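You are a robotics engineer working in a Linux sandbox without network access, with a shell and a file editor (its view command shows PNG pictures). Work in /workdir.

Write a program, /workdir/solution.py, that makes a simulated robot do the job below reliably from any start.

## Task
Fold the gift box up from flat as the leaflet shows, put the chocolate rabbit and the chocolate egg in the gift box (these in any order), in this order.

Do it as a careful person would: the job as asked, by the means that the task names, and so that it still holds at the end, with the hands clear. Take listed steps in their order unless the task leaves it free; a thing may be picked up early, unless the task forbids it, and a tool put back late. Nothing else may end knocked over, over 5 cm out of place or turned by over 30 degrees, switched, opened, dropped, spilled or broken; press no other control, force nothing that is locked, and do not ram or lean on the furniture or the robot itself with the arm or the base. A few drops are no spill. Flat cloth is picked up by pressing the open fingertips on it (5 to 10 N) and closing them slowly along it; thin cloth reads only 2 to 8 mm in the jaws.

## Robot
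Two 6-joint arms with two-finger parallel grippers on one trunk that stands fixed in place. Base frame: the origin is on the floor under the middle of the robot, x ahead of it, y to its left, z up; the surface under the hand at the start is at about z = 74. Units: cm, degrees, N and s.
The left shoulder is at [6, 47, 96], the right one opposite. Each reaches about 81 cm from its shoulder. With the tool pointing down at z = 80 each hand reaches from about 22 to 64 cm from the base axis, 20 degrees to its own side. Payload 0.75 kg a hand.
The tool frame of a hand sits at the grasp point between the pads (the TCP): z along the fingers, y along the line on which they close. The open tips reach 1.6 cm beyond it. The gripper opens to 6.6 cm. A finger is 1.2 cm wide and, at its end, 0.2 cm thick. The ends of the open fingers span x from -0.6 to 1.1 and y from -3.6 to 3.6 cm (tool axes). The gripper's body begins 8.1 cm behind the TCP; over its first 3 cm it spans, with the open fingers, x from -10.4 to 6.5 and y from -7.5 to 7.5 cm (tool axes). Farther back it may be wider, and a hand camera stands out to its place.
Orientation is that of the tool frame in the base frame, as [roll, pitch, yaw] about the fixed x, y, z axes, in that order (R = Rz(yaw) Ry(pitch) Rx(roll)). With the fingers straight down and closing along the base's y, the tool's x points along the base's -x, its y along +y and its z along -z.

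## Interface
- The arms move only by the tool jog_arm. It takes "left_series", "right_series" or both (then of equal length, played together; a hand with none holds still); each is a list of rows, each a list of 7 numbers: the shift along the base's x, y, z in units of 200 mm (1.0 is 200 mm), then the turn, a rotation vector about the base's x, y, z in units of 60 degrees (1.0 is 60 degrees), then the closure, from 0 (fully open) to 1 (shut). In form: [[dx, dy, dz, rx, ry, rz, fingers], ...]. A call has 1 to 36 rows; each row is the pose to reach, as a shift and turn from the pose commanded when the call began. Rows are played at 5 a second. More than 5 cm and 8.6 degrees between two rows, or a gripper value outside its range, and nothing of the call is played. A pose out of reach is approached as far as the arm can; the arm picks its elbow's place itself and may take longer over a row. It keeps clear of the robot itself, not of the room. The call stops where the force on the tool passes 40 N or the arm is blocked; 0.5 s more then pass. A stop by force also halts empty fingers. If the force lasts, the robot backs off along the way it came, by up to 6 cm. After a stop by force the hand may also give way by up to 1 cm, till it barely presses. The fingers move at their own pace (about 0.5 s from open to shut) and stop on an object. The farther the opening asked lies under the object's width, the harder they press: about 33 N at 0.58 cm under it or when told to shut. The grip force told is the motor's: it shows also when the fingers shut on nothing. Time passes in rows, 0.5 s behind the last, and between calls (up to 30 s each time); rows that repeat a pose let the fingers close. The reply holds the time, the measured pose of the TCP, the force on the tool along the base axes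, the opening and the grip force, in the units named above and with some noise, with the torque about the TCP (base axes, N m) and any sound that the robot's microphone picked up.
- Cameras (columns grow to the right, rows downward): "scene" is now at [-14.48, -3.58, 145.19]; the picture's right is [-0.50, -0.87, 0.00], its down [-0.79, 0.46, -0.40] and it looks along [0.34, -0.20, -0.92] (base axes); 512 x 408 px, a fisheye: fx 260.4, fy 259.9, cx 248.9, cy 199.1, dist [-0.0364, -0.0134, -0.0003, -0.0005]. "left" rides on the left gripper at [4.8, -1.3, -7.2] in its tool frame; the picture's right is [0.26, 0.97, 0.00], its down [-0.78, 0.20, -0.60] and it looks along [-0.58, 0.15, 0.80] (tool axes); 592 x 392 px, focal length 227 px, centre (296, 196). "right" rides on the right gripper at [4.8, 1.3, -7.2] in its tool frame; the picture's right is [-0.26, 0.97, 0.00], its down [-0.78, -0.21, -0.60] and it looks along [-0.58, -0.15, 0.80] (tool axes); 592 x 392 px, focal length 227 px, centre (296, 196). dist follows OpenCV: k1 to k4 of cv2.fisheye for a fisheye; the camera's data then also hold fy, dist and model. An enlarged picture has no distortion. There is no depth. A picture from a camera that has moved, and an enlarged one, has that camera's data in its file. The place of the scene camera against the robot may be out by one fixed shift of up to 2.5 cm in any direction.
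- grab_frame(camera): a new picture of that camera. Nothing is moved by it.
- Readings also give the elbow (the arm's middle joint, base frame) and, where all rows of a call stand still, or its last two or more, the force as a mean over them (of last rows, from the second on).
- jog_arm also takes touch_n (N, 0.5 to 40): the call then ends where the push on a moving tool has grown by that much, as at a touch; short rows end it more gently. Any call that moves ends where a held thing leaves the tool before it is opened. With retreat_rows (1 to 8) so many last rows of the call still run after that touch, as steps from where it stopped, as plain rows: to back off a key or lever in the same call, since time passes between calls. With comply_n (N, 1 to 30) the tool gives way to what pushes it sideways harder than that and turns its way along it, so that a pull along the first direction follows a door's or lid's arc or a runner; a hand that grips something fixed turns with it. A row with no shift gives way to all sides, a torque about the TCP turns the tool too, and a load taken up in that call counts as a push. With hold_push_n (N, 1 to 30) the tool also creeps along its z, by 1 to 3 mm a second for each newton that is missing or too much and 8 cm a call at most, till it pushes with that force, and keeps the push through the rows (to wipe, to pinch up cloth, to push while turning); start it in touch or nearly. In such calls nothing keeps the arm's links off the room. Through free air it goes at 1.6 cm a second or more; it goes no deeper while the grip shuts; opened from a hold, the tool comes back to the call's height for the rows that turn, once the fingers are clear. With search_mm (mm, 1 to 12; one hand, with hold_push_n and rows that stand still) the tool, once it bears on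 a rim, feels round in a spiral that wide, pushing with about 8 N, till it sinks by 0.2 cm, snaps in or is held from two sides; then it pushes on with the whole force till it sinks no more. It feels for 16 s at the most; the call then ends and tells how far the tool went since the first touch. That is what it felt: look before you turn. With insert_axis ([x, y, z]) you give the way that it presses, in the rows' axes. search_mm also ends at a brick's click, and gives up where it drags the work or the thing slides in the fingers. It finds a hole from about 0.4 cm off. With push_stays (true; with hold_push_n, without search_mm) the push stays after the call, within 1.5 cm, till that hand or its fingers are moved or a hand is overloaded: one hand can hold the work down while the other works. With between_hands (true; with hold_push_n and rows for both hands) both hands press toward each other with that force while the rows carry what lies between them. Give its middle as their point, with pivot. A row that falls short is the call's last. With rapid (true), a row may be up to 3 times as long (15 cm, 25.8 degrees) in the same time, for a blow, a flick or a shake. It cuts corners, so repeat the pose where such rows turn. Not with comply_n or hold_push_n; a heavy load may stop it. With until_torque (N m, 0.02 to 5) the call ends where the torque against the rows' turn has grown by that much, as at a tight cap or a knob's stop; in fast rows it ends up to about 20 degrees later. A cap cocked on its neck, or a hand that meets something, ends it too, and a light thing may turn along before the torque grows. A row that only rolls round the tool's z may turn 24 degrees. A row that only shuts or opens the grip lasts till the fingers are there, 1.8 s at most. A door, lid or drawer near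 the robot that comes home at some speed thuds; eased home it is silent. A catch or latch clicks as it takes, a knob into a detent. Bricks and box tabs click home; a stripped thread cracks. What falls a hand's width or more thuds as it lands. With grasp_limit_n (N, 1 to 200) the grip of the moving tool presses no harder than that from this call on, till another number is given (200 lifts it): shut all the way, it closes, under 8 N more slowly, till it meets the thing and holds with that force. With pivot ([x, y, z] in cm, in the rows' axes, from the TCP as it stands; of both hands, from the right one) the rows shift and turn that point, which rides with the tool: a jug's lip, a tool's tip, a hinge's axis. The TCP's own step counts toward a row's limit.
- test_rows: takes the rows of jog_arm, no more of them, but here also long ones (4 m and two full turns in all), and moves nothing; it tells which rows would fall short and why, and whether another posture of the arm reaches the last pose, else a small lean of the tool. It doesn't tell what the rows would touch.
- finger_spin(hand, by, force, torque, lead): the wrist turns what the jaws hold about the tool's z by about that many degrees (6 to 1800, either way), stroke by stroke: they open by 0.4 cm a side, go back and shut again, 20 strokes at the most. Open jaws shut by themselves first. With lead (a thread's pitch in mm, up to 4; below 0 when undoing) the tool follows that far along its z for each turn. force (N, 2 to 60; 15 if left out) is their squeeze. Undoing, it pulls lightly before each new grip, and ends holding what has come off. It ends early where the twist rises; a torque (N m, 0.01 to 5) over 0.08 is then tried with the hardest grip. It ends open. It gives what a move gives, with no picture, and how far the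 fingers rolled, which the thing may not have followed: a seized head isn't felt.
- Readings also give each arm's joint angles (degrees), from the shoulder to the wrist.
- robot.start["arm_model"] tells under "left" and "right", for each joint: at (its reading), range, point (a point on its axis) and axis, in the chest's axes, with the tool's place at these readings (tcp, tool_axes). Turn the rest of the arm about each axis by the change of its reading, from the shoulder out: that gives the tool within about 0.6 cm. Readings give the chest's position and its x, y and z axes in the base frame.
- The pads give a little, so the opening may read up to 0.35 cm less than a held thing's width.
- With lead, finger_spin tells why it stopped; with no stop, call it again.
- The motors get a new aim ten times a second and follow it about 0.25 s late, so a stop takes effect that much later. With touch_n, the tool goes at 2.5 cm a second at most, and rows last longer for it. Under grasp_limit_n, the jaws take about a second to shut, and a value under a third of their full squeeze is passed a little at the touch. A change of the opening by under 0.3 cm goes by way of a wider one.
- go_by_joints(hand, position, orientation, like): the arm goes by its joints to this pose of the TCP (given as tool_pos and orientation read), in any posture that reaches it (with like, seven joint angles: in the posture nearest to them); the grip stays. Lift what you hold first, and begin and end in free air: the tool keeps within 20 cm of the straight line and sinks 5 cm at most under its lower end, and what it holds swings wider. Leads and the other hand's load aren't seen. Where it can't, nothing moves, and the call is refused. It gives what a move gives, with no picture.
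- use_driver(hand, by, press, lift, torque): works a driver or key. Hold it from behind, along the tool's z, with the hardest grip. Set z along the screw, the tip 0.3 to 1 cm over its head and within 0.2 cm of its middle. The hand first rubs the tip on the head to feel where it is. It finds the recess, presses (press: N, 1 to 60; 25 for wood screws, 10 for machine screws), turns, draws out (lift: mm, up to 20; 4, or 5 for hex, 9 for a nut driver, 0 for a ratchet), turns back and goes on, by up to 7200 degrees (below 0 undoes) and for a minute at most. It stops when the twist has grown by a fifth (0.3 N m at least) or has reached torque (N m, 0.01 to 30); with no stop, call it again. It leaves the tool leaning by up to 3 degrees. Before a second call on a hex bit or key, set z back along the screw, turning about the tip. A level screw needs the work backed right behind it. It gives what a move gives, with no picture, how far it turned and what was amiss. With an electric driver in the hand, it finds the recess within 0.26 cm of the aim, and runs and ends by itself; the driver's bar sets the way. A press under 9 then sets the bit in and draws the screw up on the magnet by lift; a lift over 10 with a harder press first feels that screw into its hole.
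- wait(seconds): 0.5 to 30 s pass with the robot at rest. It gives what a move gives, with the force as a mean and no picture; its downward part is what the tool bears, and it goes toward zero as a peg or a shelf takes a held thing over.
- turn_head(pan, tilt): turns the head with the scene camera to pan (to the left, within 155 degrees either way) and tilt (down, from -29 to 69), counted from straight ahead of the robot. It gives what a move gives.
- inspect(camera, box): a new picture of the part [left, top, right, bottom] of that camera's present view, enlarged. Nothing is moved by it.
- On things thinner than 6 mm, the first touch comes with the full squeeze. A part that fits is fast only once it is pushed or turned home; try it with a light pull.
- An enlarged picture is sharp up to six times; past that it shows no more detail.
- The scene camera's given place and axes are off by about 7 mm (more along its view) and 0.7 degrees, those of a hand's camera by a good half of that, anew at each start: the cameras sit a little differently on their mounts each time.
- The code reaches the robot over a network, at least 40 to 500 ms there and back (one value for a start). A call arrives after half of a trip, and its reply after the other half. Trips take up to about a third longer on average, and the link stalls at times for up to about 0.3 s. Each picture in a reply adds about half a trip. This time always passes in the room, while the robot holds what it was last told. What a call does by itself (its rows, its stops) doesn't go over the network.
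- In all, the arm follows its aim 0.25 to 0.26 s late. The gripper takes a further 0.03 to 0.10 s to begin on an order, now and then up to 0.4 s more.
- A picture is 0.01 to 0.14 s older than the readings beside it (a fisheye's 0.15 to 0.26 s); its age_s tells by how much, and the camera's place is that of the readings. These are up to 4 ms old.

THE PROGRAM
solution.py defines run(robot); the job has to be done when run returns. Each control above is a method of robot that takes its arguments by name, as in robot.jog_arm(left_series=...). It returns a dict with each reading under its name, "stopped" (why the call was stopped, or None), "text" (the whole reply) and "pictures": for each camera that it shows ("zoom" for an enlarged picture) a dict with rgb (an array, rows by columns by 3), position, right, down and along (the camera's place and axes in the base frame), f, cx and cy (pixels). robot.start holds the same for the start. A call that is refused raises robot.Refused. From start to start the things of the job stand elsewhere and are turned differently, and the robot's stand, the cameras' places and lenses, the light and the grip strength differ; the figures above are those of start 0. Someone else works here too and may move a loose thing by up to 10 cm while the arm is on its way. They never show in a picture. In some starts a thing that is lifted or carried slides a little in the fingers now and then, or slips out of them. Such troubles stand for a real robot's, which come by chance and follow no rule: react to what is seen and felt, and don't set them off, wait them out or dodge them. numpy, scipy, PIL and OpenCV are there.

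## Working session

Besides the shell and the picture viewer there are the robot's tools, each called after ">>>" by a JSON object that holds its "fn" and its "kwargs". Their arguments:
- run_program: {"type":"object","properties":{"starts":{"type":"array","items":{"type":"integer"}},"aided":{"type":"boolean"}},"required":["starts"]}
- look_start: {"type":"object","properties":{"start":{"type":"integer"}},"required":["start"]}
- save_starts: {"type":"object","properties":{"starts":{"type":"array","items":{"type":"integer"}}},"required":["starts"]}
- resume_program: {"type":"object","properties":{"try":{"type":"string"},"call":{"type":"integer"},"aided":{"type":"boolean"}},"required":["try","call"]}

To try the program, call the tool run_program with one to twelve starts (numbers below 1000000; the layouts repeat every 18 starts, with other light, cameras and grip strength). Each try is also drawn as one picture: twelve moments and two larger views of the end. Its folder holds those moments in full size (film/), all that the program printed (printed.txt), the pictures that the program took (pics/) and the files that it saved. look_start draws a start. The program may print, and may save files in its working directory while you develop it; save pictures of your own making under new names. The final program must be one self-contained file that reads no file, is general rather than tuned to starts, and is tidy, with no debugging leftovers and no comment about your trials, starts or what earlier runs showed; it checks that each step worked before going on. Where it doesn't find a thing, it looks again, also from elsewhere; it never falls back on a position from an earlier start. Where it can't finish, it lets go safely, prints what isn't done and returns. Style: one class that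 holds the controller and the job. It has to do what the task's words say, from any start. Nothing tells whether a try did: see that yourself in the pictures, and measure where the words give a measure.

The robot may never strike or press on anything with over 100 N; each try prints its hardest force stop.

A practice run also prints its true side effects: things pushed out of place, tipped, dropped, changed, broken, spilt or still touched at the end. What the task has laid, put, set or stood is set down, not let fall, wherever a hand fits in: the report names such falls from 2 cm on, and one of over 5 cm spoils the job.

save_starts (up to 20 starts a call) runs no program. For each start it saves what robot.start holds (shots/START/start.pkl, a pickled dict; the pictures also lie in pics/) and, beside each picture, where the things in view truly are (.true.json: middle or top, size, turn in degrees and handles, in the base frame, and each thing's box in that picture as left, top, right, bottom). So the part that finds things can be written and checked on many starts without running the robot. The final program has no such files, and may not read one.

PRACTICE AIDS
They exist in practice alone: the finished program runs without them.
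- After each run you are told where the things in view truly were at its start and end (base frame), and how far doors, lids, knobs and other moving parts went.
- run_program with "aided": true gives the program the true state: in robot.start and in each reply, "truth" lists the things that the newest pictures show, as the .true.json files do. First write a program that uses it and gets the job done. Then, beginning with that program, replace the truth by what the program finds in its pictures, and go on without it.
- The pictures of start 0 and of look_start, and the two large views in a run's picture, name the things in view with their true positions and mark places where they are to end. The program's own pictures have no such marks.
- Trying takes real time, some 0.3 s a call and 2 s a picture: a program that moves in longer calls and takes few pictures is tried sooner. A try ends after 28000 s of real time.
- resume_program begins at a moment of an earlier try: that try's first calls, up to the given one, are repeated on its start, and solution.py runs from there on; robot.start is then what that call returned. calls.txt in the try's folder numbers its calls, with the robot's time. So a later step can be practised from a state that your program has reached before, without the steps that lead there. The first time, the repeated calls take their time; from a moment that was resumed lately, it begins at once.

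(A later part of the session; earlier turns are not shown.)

```bash
cd /workdir/dev; cat p3_motion.py
```

```text
class GiftBoxRobot:
    """The controller of the two arms and the job."""

    def __init__(self, robot):
        self.robot = robot
        self.reading = robot.start
        self.hands = {k: self.new_hand(NAMES[k]) for k in SIDES}
        self.scene = None  # the scene camera's data with the head turned to the work
        self.scene_shift = np.zeros(3)
        self.picture = None  # the newest close picture of the box
        self.middle, self.yaw = np.array([WORK_X, 0.0, TABLE]), 0.0
        self.leaflet = None
        self.clicks = 0
        self.done = []
        self.resync()

    # ------------------------------------------------------------ moving the arms

    def new_hand(self, name):
        model, chest = self.reading["arm_model"][name], np.array(self.reading["chest position"])
        axis = np.array(model["axis"])[JOINTS]
        u, _, v = np.linalg.svd(np.array(model["tool_axes"]).T)
        arm = SimpleNamespace(at=np.array(model["at"])[JOINTS], range=np.array(model["range"])[JOINTS],
                              point=np.array(model["point"])[JOINTS] + chest, tcp=model["tcp"] + chest,
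                              axis=axis / np.linalg.norm(axis, axis=1, keepdims=True), axes=u @ v)
        return SimpleNamespace(name=name, arm=arm, point=TIP, opening=OPEN,
                               error=np.zeros(3), twist=np.eye(3), mount=np.zeros(3), mount_turn=np.zeros(3))

    def call(self, control, **arguments):
        reply = getattr(self.robot, control)(**arguments)
        self.reading = {**self.reading, **reply}
        self.clicks += sum(line.count("click") for line in reply["text"].splitlines() if line.startswith("heard"))
        return reply

    def read_pose(self, k):
        name = NAMES[k]
        axes = Rotation.from_euler("xyz", self.reading[name + "_orientation"], degrees=True).as_matrix()
        return np.array(self.reading[name + "_tool_pos"]), axes

    def read_joints(self, k):
        guess = np.array(self.reading[NAMES[k] + "_joint angles"])[JOINTS]
        return inverse(self.hands[k].arm, *self.read_pose(k), guess)[0]

    def width(self, k):
        return self.reading[NAMES[k] + "_grip_width"]

    def tip(self, k):
        """Where the hand's working point has got to."""
        hand, (tcp, axes) = self.hands[k], self.read_pose(k)
        return tcp + hand.error + axes @ hand.twist @ hand.point

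    def aim(self, k):
        """Where the hand's working point is meant to be."""
        hand = self.hands[k]
        return hand.tcp + hand.axes @ hand.point

    def rest_command(self, k):
        """The command that the robot holds after it has stopped a call."""
        arm, q = self.hands[k].arm, self.read_joints(k)
        return forward(arm, q + sag(arm, q) + BAND * AT_REST)[:2]

    def resync(self):
        """Go on from where the hands are."""
        for k, hand in self.hands.items():
            tcp, axes = self.read_pose(k)
            hand.tcp, hand.axes, hand.q = tcp + hand.error, axes @ hand.twist, self.read_joints(k)
            hand.sent, hand.trim, hand.gain = self.rest_command(k), np.zeros(3), 1
            hand.drag, hand.push = AT_REST.copy(), np.zeros(3)

    def joints_for(self, k, tcp, axes):
        hand = self.hands[k]
        return inverse(hand.arm, tcp - hand.error, axes @ hand.twist.T, hand.q)

    def plan(self, k, way, step, degrees):
        """Fine steps (TCP, axes, opening) through waypoints (point, axes, opening); None keeps a value."""
        hand = self.hands[k]
        point, (tilt, spin), opening = self.aim(k), tilt_and_spin(hand.axes), hand.opening
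        steps = []
        for waypoint in way:
            target, axes, width = (*waypoint, None, None)[:3]
            target = point if target is None else np.asarray(target, float)
            new_tilt, new_spin = (tilt, spin) if axes is None else tilt_and_spin(axes)
            opening = opening if width is None else width
            angle = np.hypot(np.linalg.norm(new_tilt - tilt), new_spin - spin)
            count = max(1, int(np.ceil(max(np.linalg.norm(target - point) / step, angle / degrees) - 1e-6)))
            for part in np.arange(1, count + 1) / count:
                axes = oriented(tilt + (new_tilt - tilt) * part, spin + (new_spin - spin) * part)
                steps.append((point + (target - point) * part - axes @ hand.point, axes, opening))
            point, tilt, spin = target, new_tilt, new_spin
        return steps

    def commands(self, k, steps, pushes, loading):
        """What to ask of the soft joints so that the hand follows the steps and exerts the pushes.

        Each joint is led by its sag, by its friction band in the way it moves (or, when loading,
        in the way it pushes) and by the torque that the push needs.
        """
        hand, rows = self.hands[k], []
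        for (tcp, axes, opening), push in zip(steps, pushes):
            q, reached = self.joints_for(k, tcp, axes)
            if not reached:
                self.resync()
                raise RuntimeError(f"the {hand.name} hand does not reach that far")
            jacobian = forward(hand.arm, q)[2]
            lever = 0.573 * jacobian[:3] + np.cross(jacobian[3:].T, axes @ hand.point / 100).T
            strain = lever.T @ push / STIFFNESS
            hand.drag = np.clip(strain / 0.2 if loading else hand.drag + (q - hand.q) / 0.08, -1, 1)
            hand.q, hand.tcp, hand.axes, hand.push = q, tcp, axes, push
            tcp, axes, _ = forward(hand.arm, q + sag(hand.arm, q) + BAND * hand.drag + strain)
            rows.append((tcp + hand.trim, axes, opening))
        return rows

    def within_limits(self, series):
        """The same series with rows put in wherever a step is longer than the robot takes."""
        last = {k: self.hands[k].sent for k in series}
        result = {k: [] for k in series}
        for rows in zip(*series.values()):
            moves = {k: (row[0] - last[k][0], turn_of(row[1] @ last[k][1].T)) for k, row in zip(series, rows)}
            count = max(int(max(np.linalg.norm(shift) / 4.8, np.linalg.norm(angle) / 8.3)) + 1
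                        for shift, angle in moves.values())
            for (k, (shift, angle)), row in zip(moves.items(), rows):
                result[k] += [(last[k][0] + shift * part, turn(angle * part) @ last[k][1], row[2])
                              for part in np.arange(1, count + 1) / count]
                last[k] = row
        return result

    def play(self, series, **options):
        """Send series of commands to the robot; raises RuntimeError if it stops short of their end."""
        slips = 0
        while any(series.values()):
            series = self.within_limits(series)
            rows = {NAMES[k] + "_series": [
                [*map(float, (tcp - self.hands[k].sent[0]) / 20),
                 *map(float, turn_of(axes @ self.hands[k].sent[1].T) / 60), float(1 - opening / OPEN)]
                for tcp, axes, opening in series[k][:36]] for k in series}
            reply = self.call("jog_arm", **rows, **options)
            stop, played = reply["stopped"], 36
            if stop and "held thing" in stop and slips < 4:
                # Card that shifts in the jaws ends the call like this: take the rows up again.
                slips, row = slips + 1, re.search(r"row (\d+)", stop)
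                played, count = max(0, int(row.group(1)) - 2) if row else 0, len(next(iter(series.values())))
                for k, hand in self.hands.items():
                    series.setdefault(k, [(*hand.sent, hand.opening)] * count)
                    hand.sent, hand.gain = (self.rest_command(k)[0] + hand.trim, self.rest_command(k)[1]), 1
            else:
                for k in series:
                    *self.hands[k].sent, self.hands[k].opening = series[k][:played][-1]
                if stop or "short" in reply["text"]:
                    self.resync()
                    raise RuntimeError(stop or "a hand fell short of its pose")
            series = {k: commands[played:] for k, commands in series.items()}

    def drive(self, ways, pushes=None, step=2.5, degrees=5.5, dwell=0, loading=False, free=False, **options):
        """Move hands along ways in the base frame while their pushes change to the given ones.

        A push is one force, reached at the end, or a force for each step.
        A move through free air also trims away what the hand still misses by.
        """
        series = {}
        for k, way in ways.items():
            steps = self.plan(k, way, step, degrees)
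            steps += steps[-1:] * (2 if free else dwell)
            old = self.hands[k].push
            new = np.asarray((pushes or {}).get(k, old), float)
            if new.ndim == 1:
                new = np.linspace(old, new, len(steps) + 1)[1:]
            series[k] = self.commands(k, steps, [*new, *[new[-1]] * len(steps)], loading)
        count = max(map(len, series.values()))
        self.play({k: rows + rows[-1:] * (count - len(rows)) for k, rows in series.items()}, **options)
        for k in ways if free else ():
            hand = self.hands[k]
            hand.trim = hand.trim + hand.gain * np.clip(self.aim(k) - self.tip(k), -1.2, 1.2)
            hand.gain = 0.5

    def touch(self, sides, surface=None):
        """Let the fingertips bear lightly on what is under them; a known surface corrects the hands' heights."""
        self.drive({k: [(None,)] * 3 for k in sides}, {k: -5 * Z for k in sides}, loading=True)
        for k in sides:
            hand, (tcp, axes) = self.hands[k], self.read_pose(k)
            if surface is not None:
                ends = [[TIP[0] + x, y * (hand.opening / 2 + 0.2), TIP[2]] for x in (-0.6, 0.6) for y in (-1, 1)]
                lowest = (tcp + hand.error + ends @ (axes @ hand.twist).T)[:, 2].min()
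                hand.error = hand.error + Z * np.clip(TABLE + surface - lowest, -0.6, 0.6)
            hand.tcp = np.r_[hand.tcp[:2], tcp[2] + hand.error[2]]
            hand.q = self.joints_for(k, hand.tcp, hand.axes)[0]

    def bear_down(self, k, force):
        """Press with a force, and leave the joints in the middle of their friction so that they keep it."""
        self.drive({k: [(None,)] * 4}, {k: -force * Z}, loading=True)
        self.hands[k].drag = np.zeros(6)
        self.drive({k: [(None,)]})

    def set_jaws(self, k, opening, rows=3, **options):
        self.drive({k: [(None, None, opening)] * rows}, **options)

    # ------------------------------------------------------------ moving about the box

    def own_axes(self, k):
        return turn(Z * self.yaw) * [k, k, 1]

    def spot(self, k, *place):
        return self.middle + self.own_axes(k) @ place

    def own(self, k, point):
        return (point - self.middle) @ self.own_axes(k)

    def facing(self, k, lean_x, lean_y, spin):
        return turn(Z * self.yaw) @ turn(Y * k * lean_x) @ turn(-X * k * lean_y) @ turn(Z * k * spin) @ DOWN

    def way(self, k, *points):
        """Waypoints from points (x, y, z[, attitude[, opening]]) in the hand's own coordinates."""
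        points = [(*point, None, None) for point in points]
        return [(self.spot(k, *p[:3]), p[3] and self.facing(k, *p[3]), p[4]) for p in points]

    def work(self, k, *points, push=None, brace=None, **options):
        """Move one hand in its own coordinates; brace is a new push for the other hand, in that one's."""
        ways, pushes = {k: self.way(k, *points)}, {}
        if push is not None:
            pushes[k] = np.array(push) @ self.own_axes(k).T
        if brace is not None:
            ways[-k], pushes[-k] = [(None,)] * min(3, len(points)), self.own_axes(-k) @ brace
        self.drive(ways, pushes, **options)

    def line_up(self, k, attitude, opening=OPEN):
        """Turn the working hand to an attitude and the other one to hold the box, both well above it."""
        for hand in self.hands.values():
            hand.point = TIP
        self.drive({k: self.way(k, (0, 15, 11, attitude, opening)), -k: self.way(-k, (0, 11, 11, HOLDING, 0))},
                   degrees=7)

    def hold(self, k, x, y, force=17, lean=0):
        """Pin the card to the table with the shut fingers."""
        self.work(k, (x, y, 8, (lean, *HOLDING[1:])), (x, y, 1.5), free=True)
        self.work(k, (x, y, CARD + 0.15), step=0.5)
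        self.touch([k], CARD)
        self.bear_down(k, force)
        self.glance()

    def feel_table(self, k, x, y):
        """Set the working fingertip on the table; gives the height at which it just clears it."""
        self.work(k, (x, y, 0.05), step=0.5)
        self.touch([k], 0)
        return self.aim(k)[2] - TABLE + 0.05

    def rise(self, height):
        """Take the pushes off and lift the hands straight up."""
        ways = {k: [(None,)] * 2 for k in SIDES}
        if any(hand.push.any() for hand in self.hands.values()):
            self.drive(ways, {k: np.zeros(3) for k in SIDES})
        ways = {k: [(self.aim(k) + Z * (TABLE + height - self.aim(k)[2]),)] for k in SIDES
                if self.aim(k)[2] < TABLE + height - 0.5}
        if ways:
            self.drive(ways)

    def stand_by(self):
        """Let go of the box and rest the hands beside it, where they hide nothing of it."""
        self.rise(9)
        ways = {}
        for k, hand in self.hands.items():
            hand.point = TIP
            x, y, z = self.own(k, self.aim(k))
            ways[k] = self.way(k, (x / 2, max(y, 13), max(z, 12))) + [
                (np.array([WORK_X, WORK_Y + 21 * k, TABLE + 14]), oriented(-X * k * RESTING[1], 0))]
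        self.drive(ways, step=3.5, degrees=7)

    def stand_aside(self):
        """Hold the hands high and wide apart, so that the scene camera sees the whole mat."""
        for hand in self.hands.values():
            hand.point = TIP
        self.rise(14)
        self.drive({k: [(np.array([33, 39 * k, TABLE + 27]), DOWN)] for k in SIDES}, step=3.5, degrees=7)

    def leaflet_gap(self, points):
        """How far points stay from the leaflet: a board 42 cm wide that leans back from its foot."""
        if self.leaflet is None:
            return np.inf
        foot, yaw = self.leaflet
        x, y, z = ((np.asarray(points) - foot) @ turn(Z * yaw)).T
        return np.max([z * sin(19) - x * cos(19), np.abs(y) - 21.5, z - 27, x - 20], 0).min()

    def clearance(self, k, point, axes, opening):
        """The room that a hand with its tips at a point has from deck and leaflet; -inf out of its reach."""
        hand, tcp = self.hands[k], point - axes @ TIP
        toward = tcp - hand.arm.point[0]
        heading = -k * np.degrees(np.arctan2(toward[1], toward[0]))
        q, reached = inverse(hand.arm, tcp, axes, [heading, 25, 70, 0, 70, heading + k * tilt_and_spin(axes)[1]])
        if not reached or q[2] < 22 or np.abs(q[3:]).max() > 165:
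            return -np.inf
        points = tcp + hand_shape(opening) @ axes.T
        return min(points[:, 0].min() - DECK, self.leaflet_gap(points))

    # ------------------------------------------------------------ looking

    def zoom(self, middle, reach):
        """An enlarged scene picture of the table within a reach (along x, along y) of a point."""
        corners = [[middle[0] + a * reach[0], middle[1] + b * reach[1], TABLE + z]
                   for a in (-1, 0, 1) for b in (-1, 0, 1) for z in (0, 6)]
        pixels = project(moved_camera(self.scene, self.scene_shift), corners).clip(0, self.scene["rgb"].shape[1::-1])
        box = [int(value) for value in (*pixels.min(0), *pixels.max(0))]
        return moved_camera(self.call("inspect", camera="scene", box=box)["pictures"]["zoom"], self.scene_shift)

    def hand_picture(self, k):
        """A picture of the hand's camera, with the camera's place set right."""
        hand = self.hands[k]
        picture = self.call("grab_frame", camera=hand.name)["pictures"][hand.name]
        tcp, axes = self.read_pose(k)
        rotation, tip = axes @ hand.mount_turn, tcp + axes @ TIP
        arm = picture["position"] - tip
        return moved_camera(picture, turn(rotation) @ arm - arm + axes @ hand.mount + hand.error, rotation)

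    def spot_box(self, near):
        """Look for the box's floor near a place; gives the scale at which it shows, or None."""
        for _ in range(2):
            picture = self.zoom(near, (13, 22))
            dots = find_dots(picture)
            if dots is None:
                return None
            self.middle, self.yaw, scale = floor_pose(picture, *dots)
            self.picture = picture
            if np.linalg.norm(self.middle[:2] - near[:2]) < 3:
                break
            near = self.middle
        return scale

    def glance(self):
        """Follow the small shifts of the box between the hands, if enough of its floor shows."""
        picture = self.zoom(self.middle, (9, 12))
        dots = find_dots(picture)
        if dots is not None:
            middle, yaw, _ = floor_pose(picture, *dots)
            if np.linalg.norm(middle - self.middle) < 1.5 and abs(yaw - self.yaw) < 8:
                self.middle, self.yaw = middle, yaw

    def locate_box(self):
        """Measure where the box lies; if it is not where it was, search the mat with the hands aside."""
        scale = self.spot_box(self.middle)
        if scale is None:
            self.stand_aside()
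            for near in (self.middle, *[np.array([x, y]) for x in (34, 50) for y in (0, -22, 22)]):
                scale = scale or self.spot_box(near)
        if scale is None:
            raise RuntimeError("the box is nowhere to be seen")
        return scale

    def survey(self):
        """Find the box and the leaflet."""
        self.rise(29)
        self.stand_aside()
        self.call("turn_head", pan=0, tilt=55)
        self.scene = self.call("grab_frame", camera="scene")["pictures"]["scene"]
        self.scene_shift[2] = (self.scene["position"][2] - TABLE) * (1 / self.locate_box() - 1)
        self.locate_box()
        for reach in ((17, 40), (22, 48)):
            self.leaflet = self.leaflet or find_leaflet(self.zoom((56, 0), reach))

    def view_errors(self, k):
        """Look at the dots at three spins; gives the camera's mount error and how the hand is shifted and turned."""
        pictures, poses, shifts, turns = [], [], [], []
        for spin in (90, 0, -90):
            views = [(self.middle + [x, k * y, 10], oriented(-X * k * lean, k * spin))
                     for y, lean in ((2, 22), (6, 22), (9, 30), (13, 32), (17, 32)) for x in (0, -3, 3, -7, 7)]
            view = next((view for view in views if self.clearance(k, *view, OPEN) > 1), None)
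            if view is None:
                continue
            self.drive({k: [(view[0] + 3 * Z, view[1], OPEN), view]}, step=3.5, degrees=7, free=True)
            picture = self.hand_picture(k)
            found = find_dots(picture)
            if found is None:
                continue
            pixels, dots = found[0], self.middle + found[1] @ turn(Z * self.yaw).T
            fit = least_squares(lambda x: (project(moved_camera(picture, x[:3], x[3:]), dots) - pixels).ravel(),
                                np.zeros(6), loss="soft_l1", f_scale=0.5)
            arm = self.tip(k) - picture["position"]
            shift = fit.x[:3] + turn(fit.x[3:]) @ arm - arm
            if np.std(fit.fun) < 1.5 and np.linalg.norm(shift) < 5:
                pictures.append(picture)
                poses.append(self.read_pose(k))
                shifts.append(shift)
                turns.append(fit.x[3:] @ poses[-1][1])
        mount = mount_error(pictures, *poses[0]) if len(pictures) >= 2 else None
        if mount is None:
            return None
        return mount, np.mean([shift - axes @ mount for shift, (_, axes) in zip(shifts, poses)], 0), np.mean(turns, 0)

    def calibrate(self):
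        """Tie the hands and their cameras to the scene camera by the dots that all of them see."""
        found = {}
        for k in SIDES:
            for _ in range(3):
                found[k], seen = self.view_errors(k), self.middle
                self.stand_aside()
                self.locate_box()
                if found[k] is not None and np.linalg.norm(self.middle - seen) < 0.3:
                    break
            else:
                raise RuntimeError(f"the {NAMES[k]} hand's camera does not see the box")
        offset = (found[LEFT][1] + found[RIGHT][1]) * [0.5, 0.5, 0]
        for k, hand in self.hands.items():
            hand.mount, hand.error, hand.mount_turn = found[k][0], found[k][1] - offset, found[k][2]
            hand.twist = turn(Z * hand.mount_turn[2])
            hand.tcp, hand.axes = hand.tcp + hand.error, hand.axes @ hand.twist
        self.scene_shift, self.middle = self.scene_shift - offset, self.middle - offset
        if self.leaflet:
            self.leaflet = self.leaflet[0] - offset, self.leaflet[1]
```

```bash
cd /workdir/dev; cat p4_fold.py; cat wrap.py; cat e10.py; cat mk.sh
```

```text
    # ------------------------------------------------------------ folding

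    def drag(self, middle, yaw):
        """Slide the blank to a pose with a fingertip on each end flap."""
        poses = [(self.middle + (middle - self.middle) * part, self.yaw + (yaw - self.yaw) * part)
                 for part in np.linspace(0, 1, int(max(np.linalg.norm(middle - self.middle),
                                                       abs(yaw - self.yaw) / 5)) + 2)]
        tracks, axes = {}, {}
        for k, hand in self.hands.items():
            options = [([place + turn(Z * angle) @ [x, 11.7 * k, CARD] for place, angle in poses],
                        oriented(-X * k * 20, k * spin)) for spin in (0, 90) for x in (0, 2.5, -2.5, 4.5, -4.5)]
            tracks[k], axes[k] = max(options, key=lambda option: min(
                1.5, *(self.clearance(k, option[0][end], option[1], 0) for end in (0, -1))))
            hand.point = TIP
        self.drive({k: [(tracks[k][0] + 12 * Z, axes[k], 0), (tracks[k][0] + 7 * Z,)] for k in SIDES}, degrees=7)
        self.drive({k: [(tracks[k][0] + 1.2 * Z,)] for k in SIDES}, free=True)
        self.drive({k: [(tracks[k][0],)] for k in SIDES}, step=0.5)
        self.touch(SIDES, CARD)
        self.drive({k: [(None,)] * 2 for k in SIDES}, {k: -11 * Z for k in SIDES}, loading=True)
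        self.drive({k: [(np.r_[point[:2], self.aim(k)[2]],) for point in tracks[k][1:]] for k in SIDES}, dwell=2)
        self.middle, self.yaw = middle, yaw

    def crease(self, k):
        """Pin the other long wall and tip the blank up by the edge of this one, which loosens the crease there."""
        def arc(angle):
            return -HALF_WIDTH + 16.95 * cos(angle), 0.8, table + 16.95 * sin(angle)

        def along(angle):
            return -9 * cos(angle - 6), 0, -9 * sin(angle - 6)

        self.line_up(k, (10, 25, -90))
        self.hands[k].point = (0.6, OPEN / 2, 1.6)
        self.work(k, (12.1, 2.8, 8), (11.9, 0.8, 1.5), free=True)
        lean = max(range(0, -13, -3), key=lambda lean: min(0.7, self.clearance(
            -k, self.spot(-k, 7.6, 0.8, CARD), self.facing(-k, lean, *HOLDING[1:]), 0)))
        self.hold(-k, 7.6, 0.8, lean=lean)
        table = self.feel_table(k, 11.8, 0.8)
        self.work(k, arc(0), push=[(-1, 0, 0), (-2, 0, 0), (-4, 0, -1)], step=0.35)
        self.work(k, *[arc(0)] * 4, push=(-9, 0, -1), brace=(-2.7, 0, -17))
        for angles in ((1, 2, 3.5, 5, 7, 9), (11, 13.5, 16, 18.5, 21), (24, 27, 30, 33, 36, 36)):
            self.work(k, *map(arc, angles), push=along(angles[-1]), step=1)
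        self.work(k, *map(arc, (32, 28, 24, 20)), push=(-3, 0, 0), step=2)
        self.work(k, (12.1, 0.8, 4), push=(0, 0, 0), brace=(0, 0, -10), step=1)

    def raise_wall(self, k):
        """Get a fingertip under the loosened long wall and lay it far over, so that it stays upright."""
        def edge(angle, under):
            return 6 + WALL * cos(angle), 3, WALL * sin(angle) - under

        def face(angle, radius=3.1):
            return (HALF_WIDTH + radius * cos(angle) + 0.2 * sin(angle), 3,
                    0.15 + radius * sin(angle) - 0.2 * cos(angle))

        self.line_up(k, (11, 28, -90))
        self.hands[k].point = (0.6, OPEN / 2, 1.6)
        self.work(k, (12, 5, 8), (12, 3, 1.5), free=True)
        self.hold(-k, 0.7, 1.5)
        table = self.feel_table(k, 12, 3)
        self.work(k, (11.8, 3, table + 0.05), (10.8, 3, table + 0.05), push=[(0, 0, 0)], step=0.6)
        self.work(k, edge(15, 0.85), edge(20, 0.9), push=(-6, 0, 1), brace=(-2, 0, -17), step=0.7)
        self.work(k, *map(edge, (30, 40, 50, 60, 70), (1.0, 1.1, 1.2, 1.4, 1.5)), push=(-4, 0, 0), step=0.7)
        self.work(k, *map(face, range(90, 141, 10)), push=(-3, 0, -4), step=0.7, dwell=3)
        self.work(k, face(148, 3.4), push=(-2, 0, -4.5), step=0.7, dwell=2)
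        self.call("wait", seconds=10)
        self.work(k, *map(face, range(130, 79, -10)), (9, 3, 3.5), push=(0, 0, 0), brace=(0, 0, -10), step=1)
        self.work(k, (9, 5, 8))

    def fold_ears(self, k, walls):
        """Take each named ear of this end between the jaws and sweep it far into the box."""
        def at(x, y, z, lean):
            return x * side, y, z, (lean * side, 15, 90)

        self.line_up(k, (0, 15, 90), 3.6)
        self.hold(-k, 0, 3)
        for side in walls:
            self.hands[k].point = (0, -1.8 * side, 1.6)
            self.work(k, at(9.3, 12.8, 8, 0), at(9.3, 12.8, 1.4, 0), free=True)
            for places in ([(6.3, 12.9, 14)], [(4.2, 12.2, 14)], [(2.9, 10.3, 8)], [(2.9, 8, 0), (4, 6.3, -6)],
                           [(5.1, 5.8, -8)]):
                self.work(k, *(at(x, y, 1.4, lean) for x, y, lean in places), step=1, degrees=3, dwell=1)
            self.call("wait", seconds=1)
            self.work(k, at(4, 6.5, 1.5, -5), at(2.9, 8.5, 1.6, 0), at(2.9, 11.5, 2, 0), at(2.9, 12.5, 8, 0), step=1.5)

    def right_walls(self, k):
        """Push both long walls in, and then the ears of this end, until they stand straight."""
        self.line_up(k, (0, 15, 90), 4.5)
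        self.hold(-k, 0, 3)
        for side in SIDES:
            self.hands[k].point = (0, -2.25 * side, 1.6)
            self.work(k, (9.8 * side, 4, 8), (9.8 * side, 4, 3.5))
            self.work(k, (6.4 * side, 4, 3.5), step=1, dwell=1)
            self.work(k, (8.5 * side, 4, 3.5), (8.5 * side, 4, 8))
        self.hands[k].point = TIP
        self.work(k, (0, 12.3, 7.5, (0, 10, 90), OPEN), (0, 12.3, 3), free=True)
        self.work(k, (0, 9.0, 3), step=0.7, dwell=1)
        self.work(k, (0, 11.5, 3), (0, 11.5, 8))

    def curl_flap(self, k):
        """Lift the end flap's last panel by its edge and lay it over, so that it stays upright."""
        def at(lean, *places):
            return [(0, y, table + z, (0, lean, 0)) for y, z in places]

        def face(*angles):
            return [(TOP_HINGE + 3.3 * cos(a) + 0.15 * sin(a), 0.15 + 3.3 * sin(a) - 0.15 * cos(a)) for a in angles]

        self.line_up(k, (0, 10, 0))
        self.hands[k].point = (0.25, k * OPEN / 2, 1.6)
        self.work(k, (0, 20.3, 9), (0, 20.3, 1.5), free=True)
        self.hold(-k, 0, 3.3)
        table = self.feel_table(k, 0, 20.2)
        self.work(k, *at(10, (19.2, 0)), push=[(0, -1, 0), (0, -2, 0), (0, -4, -1)], step=0.35)
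        self.work(k, *at(10, *[(19.2, 0)] * 4), push=(0, -7, -1))
        edge, angles = self.own(k, self.tip(k))[1], (2, 5, 9, 14, 20, 27, 34, 41, 48)
        self.work(k, *at(10, *((edge - 5.2 + 5.2 * cos(a), 5.2 * sin(a)) for a in angles)),
                  push=[(0, -7 * cos(a - 14), -7 * sin(a - 14)) for a in angles], step=1, dwell=10)
        self.work(k, *at(10, (19.3, 4)), push=(0, 0, 0))
        self.work(k, *at(10, (20.6, 2.5), (20.3, 0.3)), step=1.5)
        self.work(k, *at(10, (19.05, 0.35), (18.5, 1.6)), push=(0, -1, 0), step=0.7)
        self.work(k, *at(10, (17.7, 2.7), (16.6, 3.3)), push=(0, -2, 0), step=0.7)
        self.work(k, *at(10, (15.3, 3.6), (14.3, 3.5)), push=(0, -3, 0), step=0.7)
        self.work(k, *at(15, *face(105, 120)), push=(0, -2, -2), step=0.7, dwell=2)
        self.work(k, *at(22, *face(135)), push=(0, -2, -3), step=0.7, dwell=2)
        self.work(k, *at(22, *face(145, 152)), push=(0, -1.5, -4), step=0.7, dwell=2)
        self.call("wait", seconds=8)
        self.work(k, *at(22, *face(135, 120, 105, 90), (16, 3.5)), push=(0, 0, 0), step=1)

    def lift_end(self, k):
        """Grip the curled panel and lift the end wall by it, which loosens the wall's crease."""
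        def at(angle):
            lean = -angle / 2
            return (0, HALF_LENGTH + WALL * cos(angle) + 2.05 * sin(lean),
                    0.15 + WALL * sin(angle) + 2.05 * cos(lean), (0, lean, 0))

        self.hands[k].point = TIP
        self.work(k, (0, TOP_HINGE, 5, (0, 10, 0), 4))
        self.work(k, (0, TOP_HINGE, 2.2, UPRIGHT), free=True)
        self.set_jaws(k, 0, rows=4, grasp_limit_n=200)
        self.work(k, *map(at, (8, 16, 24, 32, 40)), push=(0, -1, 3), step=1, dwell=10)
        self.work(k, at(32), at(24), push=(0, 0, 0), step=1)
        self.set_jaws(k, 5.3)

    def brace_walls(self, k, latched):
        """Move the holding hand to its own end and press the ears down there, which rights the long walls."""
        attitude = (0, 0, 90)
        self.work(k, (0, 3.3, CARD), (0, 3.3, CARD), (0, 3.3, 7.5), push=[(0, 0, -8), (0, 0, 0)])
        self.work(k, (0, 8.9, 9, attitude, 0 if latched else OPEN), (0, 8.9, 7.5), free=True)
        self.glance()
        self.work(k, (0, 8.9, 6.2), free=True)
        self.work(k, (0, 8.9, 5.2), step=0.3)
        self.touch([k])
        x, y, z = self.own(k, self.aim(k))
        for sink, opening in () if latched else ((0.2, 5.8), (0.4, 5.0)):
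            self.work(k, (x, y, z - sink, attitude, opening), dwell=1)
        self.bear_down(k, 14)
        self.glance()

    def roll_end(self, k):
        """Raise the end wall with the outer finger; the inner one then rolls the flap over and down."""
        def outer(y, z, lean=38, opening=OPEN):
            return 0, y - opening / 2 * cos(lean), z + opening / 2 * sin(lean), (0, lean, 0), opening

        def face(angle, radius):
            return outer(HALF_LENGTH + radius * cos(angle) + 0.2 * sin(angle),
                         0.15 + radius * sin(angle) - 0.2 * cos(angle))

        def close(push, *places):
            """Bring the inner finger to places, the arm first and then the jaws, the outer one on the wall."""
            points, opening = [], self.hands[k].opening
            for y, z, lean in places:
                narrower = (9.5 - y) / cos(lean)
                point = outer(9.5, z - narrower * sin(lean), lean, narrower)
                points, opening = points + [(*point[:4], opening), point], narrower
            self.work(k, *points, push=push, step=0.2, degrees=2, dwell=1)

        self.work(k, outer(15.5, 4, 10), outer(15.8, 2))
        self.work(k, outer(15.5, 0.5), free=True)
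        self.work(k, outer(13.2, 0.5), outer(12.4, 1.5), push=(0, -2, 1), step=0.7)
        self.work(k, *map(face, (40, 50, 60, 70, 78), (3.5, 3.6, 3.7, 3.8, 3.9)), push=(0, -3, 0), step=0.7, dwell=1)
        self.work(k, outer(9.55, 4.0, 40), step=0.3, dwell=3)
        close((0, -3, 0), (5.0, 7.8, 40), (5.5, 7.4, 40), (6.0, 7.0, 40), (6.4, 6.6, 40))
        close((0, -3, -2), (6.4, 6.1, 40), (6.4, 5.6, 40))
        for place in ((6.3, 5.1, 38), (6.0, 4.5, 31), (5.8, 3.8, 23)):
            close((0, -2, -3), place)
        close((0, -1, -2), (6.0, 3.0, 17), (6.2, 2.2, 10))
        close((0, 0, 0), (6.2, 1.4, 4), (6.2, 1.2, 0))

    def latch(self, k):
        """Pinch the double wall at its foot and draw it down, so that its tabs click into the slots."""
        clicks = self.clicks
        for height in (1.2, 0.9, 1.4, 1.0):
            for y, opening in ((8.3, 2.3), (8.65, 1.5), (9.0, 0)):
                self.work(k, (0, y, height, UPRIGHT), (0, y, height, UPRIGHT, opening), dwell=2, grasp_limit_n=15)
            self.work(k, (0, 9.0, 0.5), push=(0, 0, -5), step=0.12, dwell=2)
            self.set_jaws(k, 3, grasp_limit_n=200)
            if self.clicks > clicks:
                break
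            self.work(k, (0, 8.3, 3), (0, 8.3, 2), push=[(0, 0, 0)], free=True)
        self.work(k, (0, 9, 8.5), push=[(0, 0, 0)])

    def seat(self, k):
        """Press the wall's top down."""
        self.work(k, (0, 8.8, 8, UPRIGHT, 0), (0, 8.8, 6.2), free=True)
        self.work(k, (0, 8.8, 5.15), step=0.4)
        self.drive({k: [(None,)] * 4}, {k: -6 * Z}, loading=True)
        self.work(k, (0, 8.8, 5.15), (0, 8.8, 8.5), push=[(0, 0, 0)])

    def bring_box(self, x, short, beyond):
        """Have the box lie square and x cm ahead, within these margins, where both hands reach all of it."""
        near = self.leaflet_gap([[x + 17, WORK_Y + y, TABLE] for y in (-15, 0, 15)]) < 1
        middle, yaw = np.array([x, WORK_Y, TABLE]), np.clip(self.leaflet[1], -8, 8) if near else 0
        for _ in range(4):
            if -short < self.middle[0] - x < beyond and abs(self.middle[1] - WORK_Y) < 2.5 and abs(self.yaw - yaw) < 5:
                return
            self.drag(middle - 0.2 * X, yaw + 0.05 * (yaw - self.yaw))
            self.stand_by()
            self.locate_box()
        raise RuntimeError("the blank does not slide into place")

    def room_ahead(self, back):
        """The farthest place in easy reach at which the box's middle is so far from the leaflet."""
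        places = np.arange(34.5, 30, -0.25)
        return next((x for x in places if self.leaflet_gap([[x + back, WORK_Y + y, TABLE] for y in (-3, 3, 9)]) > 0),
                    places[-1])


import pickle, glob, traceback, time
np.set_printoptions(precision=1, suppress=True, linewidth=200)
def hand_gap(a,b):
    if np.linalg.norm(a[0]-b[0])>40: return 20.
    def boxes(o):
        w=o/2; B=[(-2.6,2.6,-7.6,7.6,-11.5,-7.0),(-10.6,-2.6,-2.3,2.3,-13,-8),(2.6,6.5,-2.6,2.6,-8.8,-5.8),(-2.8,2.8,-3,3,-22,-11)]
        for z0,z1,a,t in((-7,-3,1.7,2.8),(-3,-0.7,1.3,1.9),(-0.7,1.6,0.9,1.0)): B+=[(-a,a,w,w+t,z0,z1),(-a,a,-w-t,-w,z0,z1)]
        return np.array(B).reshape(-1,3,2)
    best=99
    for u,v in((a,b),(b,a)):
        Q=((hand_shape(u[2])@u[1].T+u[0]-v[0])@v[1])[:,None,:]; B=boxes(v[2])
        d=np.maximum(B[:,:,0]-Q,Q-B[:,:,1]); best=min(best,(np.linalg.norm(np.maximum(d,0),axis=2)+np.minimum(d.max(2),0)).min())
    return best
class Dev(GiftBoxRobot):
    def __init__(s,robot,resume=None):
        d=dict(log=open('log.txt','w'),n=0,states={},shots=[],last={},tag='',truth={})
        if resume:
            run,n=resume; st=pickle.load(open(glob.glob(f'/workdir/runs/{run}*')[0]+'/states.pkl','rb'))
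            s.__dict__.update(pickle.loads(st[max(k for k in st if k<=n)])); s.__dict__.update(d); s.robot=robot; s.n=n; s.reading={**s.reading,**robot.start}
            s.states={k:v for k,v in st.items() if k<=n}
            if s.scene is not None: s.scene['rgb']=np.zeros((408,512,3),np.uint8)
        else: s.__dict__.update(d); GiftBoxRobot.__init__(s,robot)
    def say(s,*a): print(*a,file=s.log); s.log.flush()
    def snap(s):
        d={k:v for k,v in s.__dict__.items() if k not in('log','states','shots','robot','picture')}
        d['reading']={k:v for k,v in s.reading.items() if k not in('pictures','truth')}; d['picture']=None
        if s.scene is not None: d['scene']={k:v for k,v in s.scene.items() if k!='rgb'}
        s.states[s.n]=pickle.dumps(d)
    def save(s):
        pickle.dump(s.states,open('states.pkl','wb')); pickle.dump(s.shots,open('shots.pkl','wb'))
    def call(s,c,**a):
        s.n+=1; r=GiftBoxRobot.call(s,c,**a)
        for t in r.get('truth',[]): s.truth[t['name']]=t
        if r['stopped']: s.say('   STOP',r['stopped'][:150])
        for l in r['text'].split('\n'):
            if 'short' in l or l.startswith('heard'): s.say('   ',l[:170])
        return r
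    def keep(s,p,kind):
        q=dict(p); q['rgb']=cv2.imencode('.png',p['rgb'])[1]
        s.shots.append(dict(n=s.n,tag=s.tag,kind=kind,pic=q,truth=dict(s.truth),middle=s.middle,yaw=s.yaw,poses={k:s.read_pose(k) for k in SIDES})); s.snap(); return p
    def zoom(s,m,r): return s.keep(GiftBoxRobot.zoom(s,m,r),'zoom')
    def hand_picture(s,k): return s.keep(GiftBoxRobot.hand_picture(s,k),NAMES[k])
    def changes(s):
        o=''
        for n,t in sorted(s.truth.items()):
            if 'now' in t and n.startswith('gift'):
                if abs(t['now']-s.last.get(n,0))>1.5: o+=' '+''.join(w[0] for w in n.split()[2:]).upper()+f"={t['now']:.0f}"; s.last[n]=t['now']
            elif n in('gift box','chocolate rabbit','chocolate egg'):
                v=np.r_[t['centre'],t['yaw']/8,t['tilt']/8]
                if np.abs(v-s.last.get(n,0)).max()>0.25: o+=f" {n.split()[1]}={t['centre']}{t['yaw']:.0f},{t['tilt']}"; s.last[n]=v
        return o
    def play(s,series,**o):
        if len(series)==2 or True:
            n=len(next(iter(series.values()))); P={k:series.get(k,[(*s.hands[k].sent,s.hands[k].opening)]*n) for k in SIDES}
            g=min(hand_gap(P[1][i],P[-1][i]) for i in range(0,n,2))
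            if g<-0.1: s.say('   gap %.1f'%g)
        GiftBoxRobot.play(s,series,**o)
    def drive(s,ways,*a,**o):
        try: GiftBoxRobot.drive(s,ways,*a,**o)
        finally:
            t=f'#{s.n}'
            for k in ways: t+=f" {NAMES[k][0]}{s.own(k,s.tip(k))} e{(s.tip(k)-s.aim(k))@s.own_axes(k)} F{np.linalg.norm(s.reading[NAMES[k]+'_wrist_force']):.0f} w{s.width(k):.1f}"
            s.say(t+s.changes()); s.snap()
    def glance(s):
        m=s.middle; GiftBoxRobot.glance(s); t=s.truth.get('gift box'); s.snap()
        s.say(f'#{s.n} glance',*(('none',) if m is s.middle else (s.middle[:2]-m[:2],)),*(('err',s.middle[:2]-t['centre'][:2]) if t else ()))
    def locate_box(s):
        r=GiftBoxRobot.locate_box(s); t=s.truth.get('gift box'); s.snap()
        s.say(f'#{s.n} look',s.middle[:2],'%.1f scale %.3f'%(s.yaw,r),*(('err',s.middle[:2]-t['centre'][:2],'%.1f'%((s.yaw-t['yaw'])%180-90)) if t else ()),s.changes()); return r
def traced(name):
    f=getattr(GiftBoxRobot,name)
    def g(s,*a,**k):
        s.say(f'== {name}{a} #{s.n}'); s.tag=f'{name}{a}'; s.snap()
        try: return f(s,*a,**k)
        except RuntimeError as e: s.say('ERR',name,e); raise
        finally: s.save()
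    setattr(Dev,name,g)
for name in 'survey calibrate drag crease raise_wall fold_ears right_walls curl_flap lift_end brace_walls roll_end latch seat pick put park'.split():
    if hasattr(GiftBoxRobot,name): traced(name)
def run(robot):
    s=Dev(robot)
    def do(f,*a):
        f(*a); s.stand_by(); s.locate_box()
    try:
        s.survey(); s.say('leaflet',s.leaflet); s.calibrate(); s.locate_box()
        for k,h in s.hands.items(): s.say('cal',h.mount*10,h.error*10,h.mount_turn)
        A=s.room_ahead(16); s.say('A,C =',A)
        s.bring_box(A,1.5,0.8); do(s.crease,1)
        s.bring_box(36.8,0.6,1.5); do(s.crease,-1); s.bring_box(36.8,0.8,1.8); do(s.raise_wall,-1)
        s.bring_box(A,1.5,0.8); do(s.raise_wall,1)
        s.bring_box(34.5,1.5,2)
        for k in SIDES: do(s.fold_ears,k,(k,-k))
        do(s.right_walls,-1)
        for k in SIDES:
            s.curl_flap(k); s.lift_end(k); s.brace_walls(-k,k<0); s.roll_end(k); do(s.latch,k)
    except RuntimeError as e: print('ERR',e)
    finally: s.save()
#!/bin/bash
cd /workdir/dev; cat p[1-9]_*.py wrap.py $1.py > ../solution.py; python3 -c "import ast;ast.parse(open('/workdir/solution.py').read())"
```

```bash
cd /workdir; ls runs | tail -12; cat dev/lg.sh; cat dev/brief.py; cat dev/shots.py; cat dev/ed.py; grep -n "== " runs/071_start3/log.txt | tail -20
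```

```text
065_start18
065_start36
065_start54
068_start17
069_start17
069_start3
069_start8
070_start17
070_start3
070_start8
071_start3
071_start8
#!/bin/bash
# lg.sh run [grep]: compact log
R=$(ls -d /workdir/runs/$1* | head -1); sed -e 's/\[ */[/g' -e 's/  */ /g' -e 's/ \]/]/g' -e 's/, 74.1\]/]/' $R/log.txt
import sys,re,glob
# one line per step: the range and final value of each hinge that changed, stops and clicks
for R in sorted(glob.glob('/workdir/runs/'+sys.argv[1]+'*')):
    print('##',R.split('/')[-1]); out=[]; cur=None
    for l in open(R+'/log.txt'):
        l=re.sub(r'\s+',' ',l.strip()).replace('[ ','[')
        if l.startswith('=='): cur=[l[3:],{},[]]; out.append(cur); continue
        if cur is None: continue
        for k,v in re.findall(r'\b([A-Z]{2,3})=(-?\d+)',l): cur[1].setdefault(k,[]).append(int(v))
        if re.match(r'STOP|ERR|gap|heard|cal|A,C|note',l): cur[2].append(l[:110].replace('heard','').replace('stopped in ',''))
        m=re.search(r'(rabbit|egg)=\S+ \S+ \S+',l)
        if m: cur[1][m.group(1)]=m.group(0)
        m=re.search(r'look.*err (\[.*?\] \S+)',l)
        if m: cur[1]['err']='e'+m.group(1)
    for n,d,x in out:
        print(n,*[v if isinstance(v,str) else f"{k}={str(max(v))+'>' if max(v)>v[-1]+3 else ''}{v[-1]}" for k,v in d.items()],*dict.fromkeys(x))
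import pickle,glob,cv2,numpy as np,sys
def load(run):
    S=pickle.load(open(glob.glob('/workdir/runs/'+run+'*')[0]+'/shots.pkl','rb'))
    for s in S: s['pic']['rgb']=cv2.imdecode(s['pic']['rgb'],1)
    return S
def mont(ims,cols,sc=1,out='/workdir/m.png'):
    H=max(i.shape[0] for i in ims);W=max(i.shape[1] for i in ims); rows=(len(ims)+cols-1)//cols
    M=np.zeros((rows*H,cols*W,3),np.uint8)
    for k,i in enumerate(ims): M[k//cols*H:k//cols*H+i.shape[0],k%cols*W:k%cols*W+i.shape[1]]=i[...,::-1]
    cv2.imwrite(out,cv2.resize(M,None,fx=sc,fy=sc,interpolation=cv2.INTER_AREA))
if __name__=='__main__':
    S=load(sys.argv[1]); S=eval('S['+sys.argv[4]+']') if len(sys.argv)>4 else S; ims=[]
    for s in S:
        i=s['pic']['rgb'].copy(); cv2.putText(i,f"{s['n']} {s['tag'][:22]}",(4,22),0,0.7,(0,255,0),2); ims.append(i)
    mont(ims,int(sys.argv[2]),float(sys.argv[3]))
def sub(p,*pairs):
    p='/workdir/dev/'+p; t=open(p).read()
    for a,b in zip(pairs[::2],pairs[1::2]):
        assert t.count(a)==1,(a,t.count(a)); t=t.replace(a,b)
    open(p,'w').write(t)
def put(p,name,text):
    """replace a method or function by name (text includes its def line)"""
    import re
    p='/workdir/dev/'+p; t=open(p).read(); m=re.search(r'^( *)def '+name+r'\(',t,re.M); ind=m.group(1)
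    e=re.search(r'\n\n+(?= {0,%d}[^ \n])'%len(ind),t[m.start():]); end=m.start()+e.start() if e else len(t.rstrip())
    open(p,'w').write(t[:m.start()]+text.strip('\n')+t[end:])
35:== drag(array([34.3,  4. , 74. ]), np.float64(-0.2098616068539826)) #37
46:== crease(1,) #47
68:== drag(array([36.6,  4. , 74. ]), np.float64(-0.062451975876482185)) #68
79:== crease(-1,) #78
101:== raise_wall(-1,) #99
124:== drag(array([34.3,  4. , 74. ]), np.float64(-0.025420713440420673)) #121
135:== raise_wall(1,) #131
157:== fold_ears(1, (1, -1)) #153
183:== fold_ears(-1, (-1, 1)) #180
209:== right_walls(-1,) #207
230:== curl_flap(1,) #227
253:== lift_end(1,) #250
260:== brace_walls(-1, False) #256
272:== roll_end(1,) #267
285:== latch(1,) #279
316:== curl_flap(-1,) #309
339:== lift_end(-1,) #332
346:== brace_walls(1, True) #338
356:== roll_end(-1,) #347
369:== latch(-1,) #359
```

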